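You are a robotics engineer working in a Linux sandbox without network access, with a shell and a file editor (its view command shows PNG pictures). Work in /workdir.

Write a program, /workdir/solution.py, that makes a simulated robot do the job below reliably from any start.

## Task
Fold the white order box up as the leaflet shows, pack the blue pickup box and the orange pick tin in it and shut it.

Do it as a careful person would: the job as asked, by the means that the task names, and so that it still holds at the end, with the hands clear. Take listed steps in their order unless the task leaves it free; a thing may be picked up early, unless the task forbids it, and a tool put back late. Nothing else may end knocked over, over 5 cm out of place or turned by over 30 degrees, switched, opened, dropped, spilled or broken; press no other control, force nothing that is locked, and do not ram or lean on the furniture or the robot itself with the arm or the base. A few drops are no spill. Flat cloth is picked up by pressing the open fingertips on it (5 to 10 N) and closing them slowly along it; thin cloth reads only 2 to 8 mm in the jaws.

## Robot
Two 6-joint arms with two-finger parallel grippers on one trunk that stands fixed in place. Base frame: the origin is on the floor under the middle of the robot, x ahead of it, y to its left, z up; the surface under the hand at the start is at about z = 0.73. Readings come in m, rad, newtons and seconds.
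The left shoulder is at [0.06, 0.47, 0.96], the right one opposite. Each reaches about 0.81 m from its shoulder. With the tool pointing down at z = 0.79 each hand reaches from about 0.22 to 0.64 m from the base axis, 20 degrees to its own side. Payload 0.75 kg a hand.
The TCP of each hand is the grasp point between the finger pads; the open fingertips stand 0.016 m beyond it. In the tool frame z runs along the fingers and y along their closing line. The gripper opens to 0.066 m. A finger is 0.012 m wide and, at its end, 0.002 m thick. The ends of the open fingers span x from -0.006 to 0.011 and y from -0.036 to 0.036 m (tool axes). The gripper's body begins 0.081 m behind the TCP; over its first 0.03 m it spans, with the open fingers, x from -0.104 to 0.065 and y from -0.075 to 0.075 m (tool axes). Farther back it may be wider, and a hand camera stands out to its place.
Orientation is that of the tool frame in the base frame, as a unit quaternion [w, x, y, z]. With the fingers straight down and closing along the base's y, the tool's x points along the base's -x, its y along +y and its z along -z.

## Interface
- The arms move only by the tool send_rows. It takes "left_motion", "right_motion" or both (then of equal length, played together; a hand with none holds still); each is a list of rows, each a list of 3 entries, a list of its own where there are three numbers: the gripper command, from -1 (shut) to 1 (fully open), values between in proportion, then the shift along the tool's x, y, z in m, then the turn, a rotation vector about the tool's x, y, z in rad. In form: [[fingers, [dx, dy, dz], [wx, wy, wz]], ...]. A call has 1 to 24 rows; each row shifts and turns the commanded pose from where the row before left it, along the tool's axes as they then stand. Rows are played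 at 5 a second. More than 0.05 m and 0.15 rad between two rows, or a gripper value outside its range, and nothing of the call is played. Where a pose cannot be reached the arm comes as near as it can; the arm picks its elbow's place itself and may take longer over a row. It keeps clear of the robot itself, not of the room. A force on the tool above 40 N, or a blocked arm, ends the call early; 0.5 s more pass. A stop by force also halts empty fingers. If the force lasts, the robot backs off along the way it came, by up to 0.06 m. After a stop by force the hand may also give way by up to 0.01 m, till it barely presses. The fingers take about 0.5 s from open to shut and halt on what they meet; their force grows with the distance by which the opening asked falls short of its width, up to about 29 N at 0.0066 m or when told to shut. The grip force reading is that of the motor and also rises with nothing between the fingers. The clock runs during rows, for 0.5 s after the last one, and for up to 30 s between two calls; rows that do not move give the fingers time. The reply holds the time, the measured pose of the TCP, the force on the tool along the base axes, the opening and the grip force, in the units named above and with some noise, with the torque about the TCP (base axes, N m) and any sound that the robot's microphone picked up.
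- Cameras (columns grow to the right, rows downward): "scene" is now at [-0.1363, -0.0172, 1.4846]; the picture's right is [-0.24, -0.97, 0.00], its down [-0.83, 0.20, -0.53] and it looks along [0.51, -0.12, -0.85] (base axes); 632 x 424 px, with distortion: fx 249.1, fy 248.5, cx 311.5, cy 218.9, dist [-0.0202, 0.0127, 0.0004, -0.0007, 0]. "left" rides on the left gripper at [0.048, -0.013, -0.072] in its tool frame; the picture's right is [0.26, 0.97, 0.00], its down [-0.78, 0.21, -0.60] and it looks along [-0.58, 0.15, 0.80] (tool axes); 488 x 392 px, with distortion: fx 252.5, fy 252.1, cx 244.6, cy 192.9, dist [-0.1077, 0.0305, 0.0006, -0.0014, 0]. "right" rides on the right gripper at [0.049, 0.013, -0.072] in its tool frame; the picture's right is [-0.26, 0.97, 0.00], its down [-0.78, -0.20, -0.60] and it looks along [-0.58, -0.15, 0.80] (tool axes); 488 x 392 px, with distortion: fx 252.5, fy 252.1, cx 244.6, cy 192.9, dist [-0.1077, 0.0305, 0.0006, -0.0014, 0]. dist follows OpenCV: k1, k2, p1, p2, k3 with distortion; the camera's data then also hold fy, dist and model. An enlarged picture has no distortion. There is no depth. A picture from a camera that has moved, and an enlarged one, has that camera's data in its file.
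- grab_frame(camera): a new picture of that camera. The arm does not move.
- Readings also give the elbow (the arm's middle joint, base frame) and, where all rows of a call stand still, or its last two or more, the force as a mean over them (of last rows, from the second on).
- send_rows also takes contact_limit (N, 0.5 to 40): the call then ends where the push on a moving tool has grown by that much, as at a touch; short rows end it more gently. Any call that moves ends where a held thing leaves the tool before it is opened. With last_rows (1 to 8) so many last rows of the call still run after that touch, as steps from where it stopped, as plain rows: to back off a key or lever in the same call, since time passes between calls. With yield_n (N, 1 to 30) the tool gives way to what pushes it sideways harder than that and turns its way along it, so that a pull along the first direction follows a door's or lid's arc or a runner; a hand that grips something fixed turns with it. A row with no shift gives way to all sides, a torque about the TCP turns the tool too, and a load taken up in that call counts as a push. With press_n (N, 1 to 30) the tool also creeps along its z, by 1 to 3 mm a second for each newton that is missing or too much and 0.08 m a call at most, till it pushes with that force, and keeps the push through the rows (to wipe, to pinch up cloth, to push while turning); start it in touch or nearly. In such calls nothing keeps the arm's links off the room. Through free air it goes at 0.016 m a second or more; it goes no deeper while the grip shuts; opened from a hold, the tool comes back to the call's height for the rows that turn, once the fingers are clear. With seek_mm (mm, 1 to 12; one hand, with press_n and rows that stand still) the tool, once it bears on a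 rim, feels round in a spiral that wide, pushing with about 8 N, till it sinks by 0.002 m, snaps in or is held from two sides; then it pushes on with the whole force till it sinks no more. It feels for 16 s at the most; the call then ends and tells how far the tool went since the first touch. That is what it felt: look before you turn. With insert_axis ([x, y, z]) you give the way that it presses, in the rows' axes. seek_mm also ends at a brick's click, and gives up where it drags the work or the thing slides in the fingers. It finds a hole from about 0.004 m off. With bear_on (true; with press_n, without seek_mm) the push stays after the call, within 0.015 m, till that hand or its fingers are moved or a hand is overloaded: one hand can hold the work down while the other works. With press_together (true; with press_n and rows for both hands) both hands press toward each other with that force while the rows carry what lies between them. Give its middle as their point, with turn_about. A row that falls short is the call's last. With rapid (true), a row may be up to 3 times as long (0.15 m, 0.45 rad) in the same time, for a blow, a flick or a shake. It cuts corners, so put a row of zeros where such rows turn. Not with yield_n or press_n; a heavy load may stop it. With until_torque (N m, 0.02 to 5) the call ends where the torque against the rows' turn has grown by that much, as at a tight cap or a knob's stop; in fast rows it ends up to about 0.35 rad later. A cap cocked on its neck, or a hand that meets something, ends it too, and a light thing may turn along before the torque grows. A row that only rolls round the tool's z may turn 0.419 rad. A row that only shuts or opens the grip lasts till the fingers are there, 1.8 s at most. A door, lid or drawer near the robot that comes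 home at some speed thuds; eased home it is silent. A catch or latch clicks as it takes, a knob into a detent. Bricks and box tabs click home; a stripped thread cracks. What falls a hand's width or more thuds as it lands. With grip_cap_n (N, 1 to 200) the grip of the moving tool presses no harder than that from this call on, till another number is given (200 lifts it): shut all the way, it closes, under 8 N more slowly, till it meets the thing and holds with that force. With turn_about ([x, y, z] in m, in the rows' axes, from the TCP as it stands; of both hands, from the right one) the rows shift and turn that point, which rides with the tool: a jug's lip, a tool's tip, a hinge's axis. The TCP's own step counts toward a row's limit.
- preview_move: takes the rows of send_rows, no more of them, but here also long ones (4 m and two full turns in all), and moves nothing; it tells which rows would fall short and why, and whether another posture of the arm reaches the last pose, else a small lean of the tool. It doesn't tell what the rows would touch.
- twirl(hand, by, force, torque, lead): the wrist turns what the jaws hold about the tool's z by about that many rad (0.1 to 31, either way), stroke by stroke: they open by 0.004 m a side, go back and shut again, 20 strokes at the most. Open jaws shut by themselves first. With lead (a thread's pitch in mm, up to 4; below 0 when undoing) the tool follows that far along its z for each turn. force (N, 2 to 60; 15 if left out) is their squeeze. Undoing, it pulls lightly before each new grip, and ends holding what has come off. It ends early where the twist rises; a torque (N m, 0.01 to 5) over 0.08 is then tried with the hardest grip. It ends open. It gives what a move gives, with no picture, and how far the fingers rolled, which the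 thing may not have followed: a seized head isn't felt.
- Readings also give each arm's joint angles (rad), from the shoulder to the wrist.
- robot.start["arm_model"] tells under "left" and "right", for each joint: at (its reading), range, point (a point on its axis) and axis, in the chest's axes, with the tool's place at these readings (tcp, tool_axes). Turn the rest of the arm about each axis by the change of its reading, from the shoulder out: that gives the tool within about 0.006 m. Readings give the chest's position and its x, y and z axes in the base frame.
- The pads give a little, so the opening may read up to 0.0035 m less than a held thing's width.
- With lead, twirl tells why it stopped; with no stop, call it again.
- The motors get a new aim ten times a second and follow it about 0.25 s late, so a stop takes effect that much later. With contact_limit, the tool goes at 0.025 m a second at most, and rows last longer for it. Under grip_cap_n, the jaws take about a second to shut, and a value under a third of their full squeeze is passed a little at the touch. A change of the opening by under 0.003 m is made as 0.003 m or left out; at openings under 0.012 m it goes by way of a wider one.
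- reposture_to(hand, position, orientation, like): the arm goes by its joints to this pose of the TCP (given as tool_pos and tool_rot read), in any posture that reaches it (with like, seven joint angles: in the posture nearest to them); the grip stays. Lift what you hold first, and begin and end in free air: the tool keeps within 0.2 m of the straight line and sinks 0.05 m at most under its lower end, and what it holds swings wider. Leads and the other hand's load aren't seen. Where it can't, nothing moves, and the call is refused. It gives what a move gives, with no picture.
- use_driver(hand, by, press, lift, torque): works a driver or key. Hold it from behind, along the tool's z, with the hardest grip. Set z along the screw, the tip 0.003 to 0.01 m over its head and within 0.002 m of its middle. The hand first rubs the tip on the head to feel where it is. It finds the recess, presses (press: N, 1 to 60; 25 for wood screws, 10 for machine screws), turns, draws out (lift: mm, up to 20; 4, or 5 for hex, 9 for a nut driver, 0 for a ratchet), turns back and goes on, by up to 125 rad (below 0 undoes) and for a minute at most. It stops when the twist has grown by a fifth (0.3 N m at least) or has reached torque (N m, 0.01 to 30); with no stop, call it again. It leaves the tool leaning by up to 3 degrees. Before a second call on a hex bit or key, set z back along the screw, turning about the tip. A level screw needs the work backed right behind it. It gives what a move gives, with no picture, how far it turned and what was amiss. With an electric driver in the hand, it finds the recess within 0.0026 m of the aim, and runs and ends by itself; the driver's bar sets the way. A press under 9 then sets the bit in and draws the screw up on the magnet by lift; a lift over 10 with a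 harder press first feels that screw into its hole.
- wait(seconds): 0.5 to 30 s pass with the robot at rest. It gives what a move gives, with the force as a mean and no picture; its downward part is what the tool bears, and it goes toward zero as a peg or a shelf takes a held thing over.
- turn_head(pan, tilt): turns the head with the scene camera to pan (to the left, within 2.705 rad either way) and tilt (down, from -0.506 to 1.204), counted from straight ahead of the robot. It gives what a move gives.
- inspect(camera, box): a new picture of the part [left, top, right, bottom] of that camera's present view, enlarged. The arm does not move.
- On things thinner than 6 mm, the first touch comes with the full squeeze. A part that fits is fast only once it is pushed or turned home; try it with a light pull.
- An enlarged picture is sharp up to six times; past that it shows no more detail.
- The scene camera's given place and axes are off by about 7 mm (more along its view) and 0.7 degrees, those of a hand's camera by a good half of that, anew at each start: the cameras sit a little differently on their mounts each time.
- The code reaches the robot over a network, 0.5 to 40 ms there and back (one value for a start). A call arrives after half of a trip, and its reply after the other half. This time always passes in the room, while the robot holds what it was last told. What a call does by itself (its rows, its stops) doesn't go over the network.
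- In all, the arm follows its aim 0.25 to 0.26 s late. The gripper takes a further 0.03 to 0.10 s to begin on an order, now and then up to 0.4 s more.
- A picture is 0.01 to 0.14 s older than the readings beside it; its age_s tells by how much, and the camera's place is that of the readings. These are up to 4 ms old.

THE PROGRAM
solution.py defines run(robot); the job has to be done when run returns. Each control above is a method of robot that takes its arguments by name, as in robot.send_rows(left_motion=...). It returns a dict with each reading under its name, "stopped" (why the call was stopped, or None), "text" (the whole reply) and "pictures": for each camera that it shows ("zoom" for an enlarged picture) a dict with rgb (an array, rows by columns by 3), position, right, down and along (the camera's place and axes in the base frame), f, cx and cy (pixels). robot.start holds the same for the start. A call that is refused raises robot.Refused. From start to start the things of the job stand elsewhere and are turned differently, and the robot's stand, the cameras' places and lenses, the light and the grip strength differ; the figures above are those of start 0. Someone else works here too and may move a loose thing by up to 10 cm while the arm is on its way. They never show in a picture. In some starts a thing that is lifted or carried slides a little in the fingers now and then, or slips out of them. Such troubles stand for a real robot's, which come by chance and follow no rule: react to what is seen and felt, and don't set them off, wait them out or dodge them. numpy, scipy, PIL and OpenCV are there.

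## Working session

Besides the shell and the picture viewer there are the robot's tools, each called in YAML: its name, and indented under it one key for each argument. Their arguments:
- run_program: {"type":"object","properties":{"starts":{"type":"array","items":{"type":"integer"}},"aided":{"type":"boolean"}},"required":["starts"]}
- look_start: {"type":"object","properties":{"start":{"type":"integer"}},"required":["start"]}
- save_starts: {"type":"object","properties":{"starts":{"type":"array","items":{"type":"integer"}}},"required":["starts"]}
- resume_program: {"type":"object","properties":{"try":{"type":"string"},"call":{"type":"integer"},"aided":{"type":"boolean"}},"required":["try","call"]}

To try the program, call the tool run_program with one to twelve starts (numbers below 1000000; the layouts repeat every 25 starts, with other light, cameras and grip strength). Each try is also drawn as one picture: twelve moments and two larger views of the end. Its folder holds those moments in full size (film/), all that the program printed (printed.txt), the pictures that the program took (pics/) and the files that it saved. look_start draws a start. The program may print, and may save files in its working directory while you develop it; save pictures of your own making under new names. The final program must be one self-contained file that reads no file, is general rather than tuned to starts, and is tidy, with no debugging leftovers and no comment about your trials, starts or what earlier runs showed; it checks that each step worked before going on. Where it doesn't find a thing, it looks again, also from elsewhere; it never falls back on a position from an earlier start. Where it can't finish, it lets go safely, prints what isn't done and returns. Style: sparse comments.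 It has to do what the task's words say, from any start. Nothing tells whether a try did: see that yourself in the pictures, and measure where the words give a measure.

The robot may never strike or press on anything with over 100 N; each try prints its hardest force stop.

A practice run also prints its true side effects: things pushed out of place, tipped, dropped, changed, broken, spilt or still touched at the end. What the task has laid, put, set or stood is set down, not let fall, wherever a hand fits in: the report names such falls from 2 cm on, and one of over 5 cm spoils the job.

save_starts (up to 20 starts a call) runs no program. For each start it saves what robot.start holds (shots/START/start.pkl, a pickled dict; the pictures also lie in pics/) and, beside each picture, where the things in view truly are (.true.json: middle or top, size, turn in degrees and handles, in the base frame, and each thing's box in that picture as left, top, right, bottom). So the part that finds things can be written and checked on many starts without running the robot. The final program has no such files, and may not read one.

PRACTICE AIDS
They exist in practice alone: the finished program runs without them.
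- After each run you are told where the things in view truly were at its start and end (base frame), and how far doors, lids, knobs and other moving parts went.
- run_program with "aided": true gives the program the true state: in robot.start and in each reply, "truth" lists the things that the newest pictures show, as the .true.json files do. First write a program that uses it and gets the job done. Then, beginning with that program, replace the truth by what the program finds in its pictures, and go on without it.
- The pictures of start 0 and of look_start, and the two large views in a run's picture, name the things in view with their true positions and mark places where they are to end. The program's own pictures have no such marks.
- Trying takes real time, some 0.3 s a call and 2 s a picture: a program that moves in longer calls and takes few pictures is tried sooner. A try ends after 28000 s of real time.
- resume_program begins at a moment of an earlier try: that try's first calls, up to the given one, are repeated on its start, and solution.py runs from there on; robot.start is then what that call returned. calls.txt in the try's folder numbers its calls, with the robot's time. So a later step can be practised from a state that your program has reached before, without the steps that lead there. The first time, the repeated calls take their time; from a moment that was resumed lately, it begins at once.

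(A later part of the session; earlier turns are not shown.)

```bash
cd /workdir; wc -l dev/*.py; cat mk.sh
```

```text
    18 dev/a2.py
    10 dev/a3.py
    18 dev/a4.py
    22 dev/a5.py
    36 dev/aid.py
   139 dev/base.py
    28 dev/c1.py
    14 dev/e1.py
    27 dev/e2.py
    37 dev/e3.py
    14 dev/e4.py
    26 dev/e5.py
    31 dev/e6.py
    27 dev/e7.py
    24 dev/e8.py
    20 dev/f1.py
   102 dev/fold.py
   126 dev/fold_old.py
    27 dev/g1.py
    43 dev/g2.py
    25 dev/g3.py
    46 dev/g4.py
    34 dev/g5.py
    10 dev/g6.py
    16 dev/g7.py
     9 dev/g8.py
     5 dev/g9.py
    11 dev/h1.py
     7 dev/h2.py
     4 dev/h3.py
     6 dev/h4.py
     5 dev/i1.py
    12 dev/i2.py
    10 dev/i3.py
     7 dev/i4.py
    11 dev/i5.py
    12 dev/i6.py
    10 dev/i7.py
     4 dev/i8.py
    15 dev/i9.py
    28 dev/id1.py
    17 dev/id2.py
    36 dev/job.py
    24 dev/kin.py
   225 dev/lib.py
   180 dev/lid.py
   141 dev/see.py
   173 dev/steps.py
   151 dev/steps_051.py
    23 dev/t1.py
    17 dev/t2.py
    43 dev/t3.py
    26 dev/t4.py
    32 dev/t5.py
    14 dev/t6.py
  2178 total
cat dev/lib.py dev/fold.py dev/see.py dev/steps.py dev/lid.py dev/aid.py dev/job.py "$@" > solution.py
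```

```bash
cd /workdir; cat dev/lib.py
```

```text
import itertools
import re
import numpy as np
import cv2
from scipy.spatial.transform import Rotation as Rot

X, Y, Z = np.eye(3)
DEG = np.pi / 180
TABLE = 0.73
TIP = 0.016
JAWS = 0.066
KP = np.array([77, 210, 190, 38, 60, 15])
EFFORT = np.array([3, 3, 3, 0.8, 1.2, 0.3])
LOW = np.array([-3.05, -1.81, 0.04, -3.05, -1.83, -3.05])
HIGH = np.array([3.05, 1.22, 3.10, 3.05, 2.19, 3.05])
UPPER, FORE, HAND, CRANK = 0.3058, 0.3, 0.216, 0.196
FLANGE = np.array([[0, 0, 1.0], [0, 1, 0], [-1, 0, 0]])
HULL = np.array([[x, y, z] for xs, y0, zs in (((-22, 22), 75, (-97, -124)), ((48, 65), 22, (-86, -108)),
                                              ((-50, -104), 30, (-121, -156)), ((-35, 35), 35, (-216, -250)))
                 for x in xs for y in (-y0, y0) for z in zs]) / 1000


class Failed(Exception):
    pass


def unit(v):
    return np.asarray(v, float) / np.linalg.norm(v)


def rotv(v):
    return cv2.Rodrigues(np.asarray(v, float))[0]


def logr(R):
    return Rot.from_matrix(R).as_rotvec()


def frame(z, y):
    z = unit(z)
    y = unit(y - np.dot(y, z) * z)
    return np.column_stack([np.cross(y, z), y, z])


class Pose:
    """Point between the fingertips, tool axes, jaw opening, and the push wanted at a point of the tool."""

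    def __init__(self, p, R, w=JAWS, F=(0, 0, 0), at=(0, 0, 0)):
        self.p, self.R, self.w = np.array(p, float), R, w
        self.F, self.at = np.array(F, float), np.array(at, float)

    def but(self, **changes):
        return Pose(**{**vars(self), **changes})

    def up(self, height):
        return self.but(p=self.p + height * Z, F=(0, 0, 0))

    def back(self, way):
        return self.but(p=self.p - way * self.R[:, 2], F=(0, 0, 0))

    def toward(self, other, t):
        mix = lambda a, b: a + (b - a) * t
        return Pose(mix(self.p, other.p), self.R @ rotv(logr(self.R.T @ other.R) * t), mix(self.w, other.w),
                    mix(self.F, other.F), mix(self.at, other.at))


class Arm:
    def __init__(self, name, start):
        self.name = name
        self.side = 1 if name == 'left' else -1
        self.shoulder = np.array([0.06, 0.47 * self.side, 0.96])
        self.trim = np.array([0, -0.004, -0.001, 0.007, -0.002, -0.003])
        self.q = np.zeros(6)
        self.read(start)
        self.settle(self.opening)

    def read(self, reply):
        get = lambda key: np.array(reply[f'{self.name}_{key}'])
        self.R = Rot.from_quat(np.roll(get('tool_rot'), -1)).as_matrix()
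        self.tip = get('tool_pos') + TIP * self.R[:, 2]
        self.force, self.torque = get('wrist_force'), get('torque')
        self.opening, self.squeeze = float(get('opening')), float(get('grasp_force'))
        q = self.ik(self.tip, self.R)[0]
        self.went, self.q = np.clip((q - self.q) / 0.006, -1, 1), q

    def settle(self, w):
        """The commanded pose is the measured one."""
        self.cmd = self.aim = Pose(self.tip, self.R, w)
        self.qa, self.easy, self.band = self.q, self.q, np.zeros(6)
        self.slack, self.run, self.load, self.bias = np.zeros((4, 6))

    def fk(self, q):
        R, p, axes, points = np.eye(3), self.shoulder, [], []
        links = (0 * X, UPPER * (X * np.sin(CRANK) + Z * np.cos(CRANK)), 0 * X, FORE * X, 0 * X, HAND * X)
        for axis, angle, link in zip((Z, Y, Y, X, Y, X), q - [0, 0, np.pi / 2, 0, 0, 0], links):
            axes.append(R @ axis)
            points.append(p)
            R = R @ rotv(axis * angle)
            p = p + R @ link
        return p, R @ FLANGE, np.vstack([np.cross(axes, p - np.array(points)).T, np.array(axes).T])

    def ik(self, p, R):
        d = p - HAND * R[:, 2] - self.shoulder
        reach = np.linalg.norm(d)
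        far = np.clip(reach, 0.05, UPPER + FORE - 1e-4)
        yaw, rise = np.arctan2(d[1], d[0]), np.arcsin(d[2] / reach)
        corner = lambda a, b: np.arccos((a * a + far * far - b * b) / (2 * a * far))
        shoulder, slope = np.pi / 2 - rise - corner(UPPER, FORE) - CRANK, corner(FORE, UPPER) - rise
        M = (rotv(Z * yaw) @ rotv(Y * slope)).T @ R @ FLANGE.T
        return np.array([yaw, shoulder, slope + np.pi / 2 - shoulder, np.arctan2(M[1, 0], -M[2, 0]),
                         np.arccos(np.clip(M[0, 0], -1, 1)), np.arctan2(M[0, 1], M[0, 2])]), reach

    def room(self, poses):
        """How comfortably the arm gets through these poses: under 0 it doesn't, 1 is ample."""
        worst, before = 1.0, None
        for pose in poses:
            q, reach = self.ik(pose.p, pose.R)
            hull = pose.p + HULL @ pose.R.T
            plate = np.maximum(hull[:, 0] - 0.205, hull[:, 2] - 0.84).min()
            worst = min(worst, (0.592 - reach) / 0.05, (reach - 0.17) / 0.05, (np.minimum(q - LOW, HIGH - q).min() - 0.05) / 0.3,
                        (q[4] - 0.25) / 0.4, plate / 0.02, -1 if before is not None and np.abs(q - before).max() > 2.5 else 1)
            before = q
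        return worst

    def row(self, pose):
        """One row to the pose, with what the soft joints need on top for their friction and for the push."""
        q, reach = self.ik(pose.p, pose.R)
        far = reach - 0.45
        band = np.array([4.2, 11 + 28 * far, 5.2, 1.5, 1.5, 2]) / 1000
        sag = np.array([0, -55 * far, 44 * far + 220 * far ** 2, 0, 0, 0]) / 1000
        load = self.fk(q)[2].T @ np.r_[pose.F, np.cross(pose.R @ pose.at, pose.F)] / KP
        self.slack = np.clip(self.slack + (q - self.qa + load - self.load) / 0.002, -1, 1)
        self.run = np.where(self.run * (q - self.qa) < 0, 0, self.run) + q - self.qa
        self.qa, self.load, self.aim, self.band = q, load, pose, band
        self.easy = q + band * self.slack + load + self.bias
        was, goal = self.cmd.back(TIP), Pose(*self.fk(q + band * self.slack + sag + self.trim + load + self.bias)[:2]).back(TIP)
        shift, turn = was.R.T @ (goal.p - was.p), logr(was.R.T @ goal.R)
        share = 1 / max(1, np.linalg.norm(shift) / 0.049, np.linalg.norm(turn) / 0.148)
        self.cmd = was.toward(goal, share).back(-TIP)
        return [float(np.clip(2 * pose.w / JAWS - 1, -1, 1)), (shift * share).tolist(), (turn * share).tolist()]

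    def push(self):
        """The force that the tool puts on the work, from how far the joints are held back; smooth joints count most."""
        J = self.fk(self.q)[2]
        J = J[:3] + np.cross(J[3:].T, self.R @ self.aim.at).T
        doubt = KP * (0.004 + self.band * (1 - np.abs(self.went)))
        return np.linalg.lstsq(J.T / doubt[:, None], KP * (self.easy - self.q - self.band * self.went) / doubt, rcond=None)[0]

    def learn(self):
        moved = np.abs(self.run) > 0.012
        change = 0.6 * (moved | (np.arange(6) > 2)) * np.clip(self.qa - self.q, -0.015, 0.015)
        self.trim, self.easy = self.trim + change, self.easy - change
        self.qa = self.q

    def lean_in(self):
        """Push harder where the work holds the hand back."""
        self.bias = np.clip(self.bias + 0.6 * (self.qa - self.q), -EFFORT / KP, EFFORT / KP)

    def route(self, goal, height):
        """Over to the goal by the joints, with the fingertips at least this high."""
        ends = [e.up(max(0, height - e.p[2])) for e in (self.aim, goal)]
        qs = [self.ik(e.p, e.R)[0] for e in ends]
        count = int(max(np.abs(qs[1] - qs[0]).max() / 0.12, np.linalg.norm(ends[1].p - ends[0].p) / 0.036)) + 1
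        way = []
        for t in np.linspace(0, 1, count + 1):
            pose = Pose(*self.fk(qs[0] + (qs[1] - qs[0]) * t)[:2], ends[0].toward(ends[1], t).w)
            way.append(pose.up(max(0, height - pose.p[2])))
        return way + [goal]


class Motion:
    def __init__(self, robot):
        self.robot, self.clicks = robot, 0
        self.left, self.right = self.arms = [Arm(name, robot.start) for name in ('left', 'right')]

    def take(self, reply):
        for arm in self.arms:
            arm.read(reply)
        self.clicks += sum(line.count('click') for line in reply['text'].splitlines() if 'heard' in line)
        return reply

    def move(self, ways, step=0.035, turn=0.125, free=False, **options):
        rows = {}
        for arm, way in ways.items():
            rows[arm], a = [], arm.aim
            for b in way:
                count = int(np.ceil(max(np.linalg.norm(b.p - a.p) / step, np.linalg.norm(logr(a.R.T @ b.R)) / turn,
                                        np.linalg.norm(b.F - a.F) / 4, 1) - 1e-6))
                rows[arm] += [a.toward(b, (i + 1) / count) for i in range(count)]
                a = b
        while any(rows.values()):
            count = min(24, max(map(len, rows.values())))
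            poses = {arm: (way + [way[-1] if way else arm.aim] * count)[:count] for arm, way in rows.items()}
            call = {arm.name + '_motion': [arm.row(pose) for pose in way] for arm, way in poses.items()}
            text = self.robot.preview_move(**call)['text']
            if 'would fall short' in text:
                raise Failed(text)
            stop = self.take(self.robot.send_rows(**call, **options))['stopped']
            if stop:
                count = int(re.search(r'row (\d+)', stop + ' row 1').group(1))
                aims = {arm: poses[arm][count - 1] if arm in poses else arm.aim for arm in self.arms}
                for arm in self.arms:
                    arm.settle(aims[arm].w)
                if 'left the tool' not in stop:
                    raise Failed(stop)
                rows = {arm: [aims[arm]] + rows.get(arm, [])[count:] for arm in self.arms}
            else:
                rows = {arm: way[count:] for arm, way in rows.items()}
        if free:
            for arm in ways:
                arm.learn()
        return True

    def go(self, arm, *way, **options):
        return self.move({arm: way}, **options)

    def travel(self, arm, goal, height=TABLE + 0.085):
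        return self.go(arm, *arm.route(goal, height), goal, free=True)

    def release(self, arm, pose, w):
        for _ in range(3):
            self.go(arm, *[pose.but(w=w)] * 2, grip_cap_n=200)
            if arm.opening > w - 0.004:
                return
        raise Failed(f'the {arm.name} jaws did not open')
```

```bash
cd /workdir; cat dev/fold.py dev/see.py
```

```text
MM = 0.001
# name: middle of the crease, way out from it, width, length (mm, box frame)
FLAPS = {'left side': ((-91.5, 0), (-1, 0), 50.3, 190), 'right side': ((91.5, 0), (1, 0), 50.3, 190),
         'lid flap': ((0, 328), (0, 1), 42, 166), 'front wall': ((0, -98.3), (0, -1), 103.7, 183)}


def sin(degrees):
    return np.sin(degrees * DEG)


def cos(degrees):
    return np.cos(degrees * DEG)


def moment(angle, rest=0.0):
    """What a crease of 190 mm takes to hold at this angle (N mm)."""
    return 230 * np.clip((angle - rest) / (rest * 2 / 3 + 13.5), 0, 1)


class Box:
    def __init__(self, c, yaw, angles=None):
        self.c, self.yaw, self.B = np.array([c[0], c[1], TABLE]), yaw, rotv(Z * yaw)
        self.angles = dict(angles or {})

    def at(self, u, v, z=0.0):
        return self.c + self.B @ np.array([u, v, z]) * MM

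    def bent(self, back, lid):
        return Box(self.c, self.yaw, {**self.angles, 'back wall': back, 'lid': lid})

    def lid(self, u, s, n=0.0):
        """A point by the lid, and the lid's axes: across it, along it from its crease, and off its inner face."""
        back = self.angles['back wall']
        L = self.B @ rotv(X * (back + self.angles['lid']) * DEG)
        return self.at(0, 94.9 + 50 * cos(back), 1.5 + 50 * sin(back)) + L @ [u, s, n] * MM, L

    def stages(self, goal, count):
        return [Box(self.c + (goal.c - self.c) * t, self.yaw + (goal.yaw - self.yaw) * t, self.angles) for t in np.linspace(0, 1, count)]


class Crease:
    """A crease that lies on the table, and a hand set to it that leans toward its shoulder."""

    def __init__(self, box, name, arm, along=0.0, lean=30):
        (u, v), out, self.width, self.length = FLAPS[name]
        self.name = name
        self.n = box.B @ np.array([*out, 0.0])
        self.a = np.cross(Z, self.n)
        self.a *= np.sign(self.a @ (arm.shoulder - box.at(u, v)))
        self.o = box.at(u, v) + self.a * along * MM
        self.flip = np.sign(np.cross(Z, self.n) @ self.a)
        self.lean = lean

    def tip(self, out, z, w, push=(0, 0), tilt=12, lean=None):
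        """The outer fingertip so far outside the crease and above the table; a tilt raises the inner one."""
        lean = self.lean if lean is None else lean
        across = cos(tilt) * self.n - sin(tilt) * Z
        back = cos(lean) * (cos(tilt) * Z + sin(tilt) * self.n) + sin(lean) * self.a
        p = self.o + (self.n * out + Z * (z + 5 * sin(lean))) * MM - across * w / 2
        return Pose(p, frame(-back, self.flip * across), w, push[0] * self.n + push[1] * Z, self.flip * Y * w / 2)

    def bend(self, angle, depth, w, rest=0.0, squeeze=0.0, tilt=12):
        """The finger holds the flap at this angle, its tip so far past the flap's edge."""
        along, normal = np.array([cos(angle), sin(angle)]), np.array([-sin(angle), cos(angle)])
        slope = min(tilt + 5, 90 - angle)
        tip = self.width * along - 1.5 * normal + [0, 1.5] - depth * np.array([sin(slope), cos(slope)])
        lever = self.width - depth * (slope < tilt + 5)
        push = moment(angle, rest) * self.length / 190 / lever * normal - squeeze * along
        return self.tip(tip[0], max(tip[1], 0), w, push, tilt)

    def anchor(self, arm):
        """Take the crease's place from where the fingertip has met the work."""
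        at = arm.aim.at
        self.o = self.o + arm.tip + arm.R @ at - arm.aim.p - arm.aim.R @ at

    def felt(self, arm):
        """Where the outer fingertip is: outside the crease and above the table."""
        d = (arm.tip + arm.R @ (self.flip * Y) * arm.opening / 2 - self.o) / MM
        return np.array([d @ self.n, d[2] - 5 * sin(self.lean)])


class Folder(Motion):
    def finger(self, arm, p, least=0, out=None, reach=0.565):
        """Shut fingers set on a point, leaning toward their shoulder as far as the reach asks."""
        out = unit((p - arm.shoulder) * [1, 1, 0]) if out is None else out
        for lean in np.arange(least, 60, 2) * DEG:
            z = out * np.sin(lean) - Z * np.cos(lean)
            if np.linalg.norm(p - HAND * z - arm.shoulder) < reach:
                break
        return Pose(p + Z * 0.005 * np.sin(lean), frame(z, np.cross(Z, out)), 0.0)

    def shift(self, box, goal, spots):
        """Slide the blank to the goal under two fingers."""
        stages = box.stages(goal, 4)
        ways = {}
        for arm, choice in zip(self.arms, spots):
            tracks = [[self.finger(arm, b.at(u, v, 3)) for b in stages] for u, v in choice]
            ways[arm] = max(tracks, key=lambda way: min(arm.room(way), 0.3))
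        self.move({arm: arm.route(way[0].up(0.015), TABLE + 0.1) for arm, way in ways.items()}, free=True)
        self.move({arm: [way[0]] + [p.but(F=-9 * Z) for p in way + way[-1:] * 2] + [way[-1], way[-1].up(0.015)]
                   for arm, way in ways.items()}, step=0.012)
        self.move({arm: [way[-1].up(0.08)] for arm, way in ways.items()})
def mirrored(half):
    return half + [(-u, v) for u, v in half[::-1]]


# name: the panel it hangs on, a point of its crease, the way out from that, its outline (mm, on the flat blank)
PANELS = {
    'floor': (None, (0, 0), (0, 1), mirrored([(91.5, -98.3), (91.5, 94.9)])),
    'front wall': ('floor', (0, -98.3), (0, -1), mirrored([(91.5, -148.3), (91.5, -98.3)])),
    'wall top': ('front wall', (0, -148.3), (0, -1), mirrored([(90, -155.2), (90, -148.3)])),
    'inner wall': ('wall top', (0, -155.2), (0, -1), mirrored([(33, -202), (34, -205), (67, -205), (68, -202), (86, -202), (88.5, -155.2)])),
    'back wall': ('floor', (0, 94.9), (0, 1), mirrored([(91.5, 94.9), (91.5, 144.8)])),
    'lid': ('back wall', (0, 144.8), (0, 1), mirrored([(87.5, 144.8), (87.5, 328)])),
    'lid flap': ('lid', (0, 328), (0, 1), mirrored([(83, 328), (71, 370)]))}
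for side, s in (('left', -1), ('right', 1)):
    for name, parent, crease, out, outline in (
            ('side', 'floor', (91.5, 0), (1, 0), [(91.5, -95), (141.8, -95), (141.8, 91.4), (91.5, 91.4)]),
            ('front ear', side + ' side', (0, -95), (0, -1), [(94, -153.5), (129.5, -153.5), (139.5, -133.5), (139.5, -95), (94, -95)]),
            ('back ear', side + ' side', (0, 91.4), (0, 1), [(94, 91.4), (139.5, 91.4), (139.5, 129), (129.5, 149), (94, 149)]),
            ('lid wing', 'lid', (87.3, 0), (1, 0), [(87.3, 151), (98, 154.5), (108, 163), (118, 178), (128.5, 197), (128.5, 305.5), (87.3, 321.5)])):
        PANELS[f'{side} {name}'] = parent, (s * crease[0], crease[1]), (s * out[0], out[1]), [(s * u, v) for u, v in outline[::s]]
NAMES = list(PANELS)
HALF = 1.5


def fold(angles):
    """Where each panel lies in the box's frame: a turn and a shift (mm) for its points on the flat blank."""
    places = {None: (np.eye(3), HALF * Z)}
    for name, (parent, crease, out, _) in PANELS.items():
        (R, t), Q, o = places[parent], rotv(np.array([out[1], -out[0], 0]) * angles.get(name, 0) * DEG), np.array([*crease, 0])
        places[name] = R @ Q, t + R @ (o - Q @ o)
    return [np.array([places[name][k] for name in NAMES]) for k in (0, 1)]


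def outline_points(step=3.5):
    """Points along the panels' outlines: the panel, the place, the way along."""
    rows = []
    for i, name in enumerate(NAMES):
        corners = np.array(PANELS[name][3], float)
        for a, b in zip(corners, np.roll(corners, -1, 0)):
            count = int(np.linalg.norm(b - a) / step)
            rows += [(i, *(a + (b - a) * (k + 0.5) / count), 0, *unit(b - a), 0) for k in range(count)]
    rows = np.array(rows)
    return rows[:, 0].astype(int), rows[:, 1:4], rows[:, 4:]


OWNER, POINTS, ALONG = outline_points()


class View:
    """A picture without distortion, and its camera."""

    def __init__(self, picture):
        self.K = np.array([[picture['f'], 0, picture['cx']], [0, picture.get('fy', picture['f']), picture['cy']], [0, 0, 1]])
        self.p = np.array(picture['position'], float)
        self.R = Rot.from_matrix(np.column_stack([picture[k] for k in ('right', 'down', 'along')])).as_matrix()
        rgb = np.ascontiguousarray(picture['rgb'])
        self.rgb = rgb if picture.get('dist') is None else cv2.undistort(rgb, self.K, np.array(picture['dist']))
        self.log = np.log(cv2.GaussianBlur(self.rgb.astype(np.float32), (0, 0), 0.7) + 8)
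        self.size = self.rgb.shape[:2]

    def project(self, P, p=None, R=None):
        d = (P - (self.p if p is None else p)) @ (self.R if R is None else R)
        return d[..., :2] / np.maximum(d[..., 2:], 0.01) * self.K[[0, 1], [0, 1]] + self.K[:2, 2], d[..., 2]

    def sample(self, image, xy, how=cv2.INTER_LINEAR, outside=0):
        xy = np.atleast_2d(xy.astype(np.float32).T).T
        return cv2.remap(image, xy[..., 0], xy[..., 1], how, borderValue=outside)


def place(box, owner, points, folded=None):
    R, t = folded or fold(box.angles)
    return box.c + (np.einsum('nij,nj->ni', R[owner], points) + t[owner]) @ box.B.T * MM


def draw(view, box):
    """Which panel each pixel shows, and the side of each panel that the camera sees."""
    R, t = folded = fold(box.angles)
    normals, origins = R[:, :, 2] @ box.B.T, box.c + t @ box.B.T * MM
    facing = np.sign(np.einsum('ij,ij->i', view.p - origins, normals))
    label, near = np.full(view.size, -1, np.int16), np.zeros(view.size, np.float32)
    for i, name in enumerate(NAMES):
        corners = np.array([(u, v, HALF * facing[i]) for u, v in PANELS[name][3]])
        P = place(box, np.full(len(corners), i), corners, folded)
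        depth, ahead = (P - view.p) @ view.R[:, 2] - 0.02, []
        for a, b, da, db in zip(P, np.roll(P, -1, 0), depth, np.roll(depth, -1)):
            ahead += [a] * int(da > 0) + [a + (b - a) * da / (da - db) for _ in range(int(da * db < 0))]
        if len(ahead) > 2:
            rows, columns = np.nonzero(cv2.fillPoly(np.zeros(view.size, np.uint8), [np.int32(view.project(np.array(ahead))[0] * 8)], 1, shift=3))
            plane = normals[i] @ view.R @ np.linalg.inv(view.K) / (normals[i] @ (P[0] - view.p) + 1e-9)
            nearness = plane[0] * columns + plane[1] * rows + plane[2]
            front = nearness > near[rows, columns]
            label[rows[front], columns[front]], near[rows[front], columns[front]] = i, nearness[front]
    return label, near, facing, normals


class Edges:
    """The box's edges that a view should show."""

    def __init__(self, view, box, hidden=None):
        label, near, facing, normals = draw(view, box)
        points = POINTS + HALF * facing[OWNER, None] * Z
        xy, depth = view.project(place(box, OWNER, points))
        along = view.project(place(box, OWNER, points + ALONG))[0] - xy
        scale = np.linalg.norm(along, axis=1, keepdims=True) + 1e-9
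        out = along[:, ::-1] * [1, -1] / scale * -facing[OWNER, None]
        pixel = depth / view.K[0, 0] / MM
        at = lambda image, way, **more: view.sample(image, (xy + out * way[:, None])[:, None], cv2.INTER_NEAREST, **more)[:, 0]
        gap = np.maximum(2.5, 2.0 / pixel)
        inner, outer, farther = (at(label, way, outside=-2) for way in (-gap, gap, 2.2 * gap))
        behind = 1 / np.maximum(at(near, gap), 1e-3) - depth
        bent = np.einsum('ij,ij->i', (normals * facing[:, None])[OWNER], (normals * facing[:, None])[outer]) < 0.8
        self.free = (outer == -1) & (farther == -1)
        keep = (depth > 0.03) & (inner == OWNER) & (self.free | (outer >= 0) & (behind > -0.004) & (bent | (behind > 0.012)))
        keep &= at(label, -2 * gap, outside=-2) > -2
        if hidden is not None:
            keep &= at(hidden, 0 * gap) == 0
        self.view, self.owner, self.points, self.xy, self.out = view, OWNER[keep], points[keep], xy[keep], out[keep]
        self.free, self.pixel = self.free[keep], pixel[keep]

    def contrast(self, steps):
        """How strong an edge there is so many pixels outside each point."""
        along = self.out[:, ::-1] * [1, -1]
        line = self.xy[:, None] + self.out[:, None] * steps[:, None]
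        rise = sum(self.view.sample(self.view.log, line + (self.out * a + along * b)[:, None]) * a for a in (-1, 1) for b in (-1.5, 0, 1.5)) / 3
        return np.where(self.free[:, None], rise[..., 1] - 2 * rise[..., 0], np.abs(rise[..., 0]))

    def search(self, reach):
        """Move each point to the likeliest edge within reach (pixels)."""
        steps = np.arange(-reach - 1, reach + 1.01, 0.5)
        strength = self.contrast(steps)
        a, b, c = strength[:, :-2], strength[:, 1:-1], strength[:, 2:]
        merit = np.where((b >= a) & (b > c), np.tanh(b / 0.35) * np.exp(-0.5 * (steps[1:-1] / reach) ** 2), 0)
        k, rows = merit.argmax(1), np.arange(len(merit))
        a, b, c = a[rows, k], b[rows, k], c[rows, k]
        self.off = steps[k + 1] + np.clip(0.25 * (a - c) / np.minimum(a - 2 * b + c, -1e-6), -0.5, 0.5)
        self.found = self.xy + self.out * self.off[:, None]
        self.weight = np.clip((b - 0.05) / 0.2, 0, 1) * (merit[rows, k] > 0) * np.where(self.free, 1, 0.5)
        return self

    def miss(self, box, p=None, R=None):
        return ((self.view.project(place(box, self.owner, self.points), p, R)[0] - self.found) * self.out).sum(1)
```

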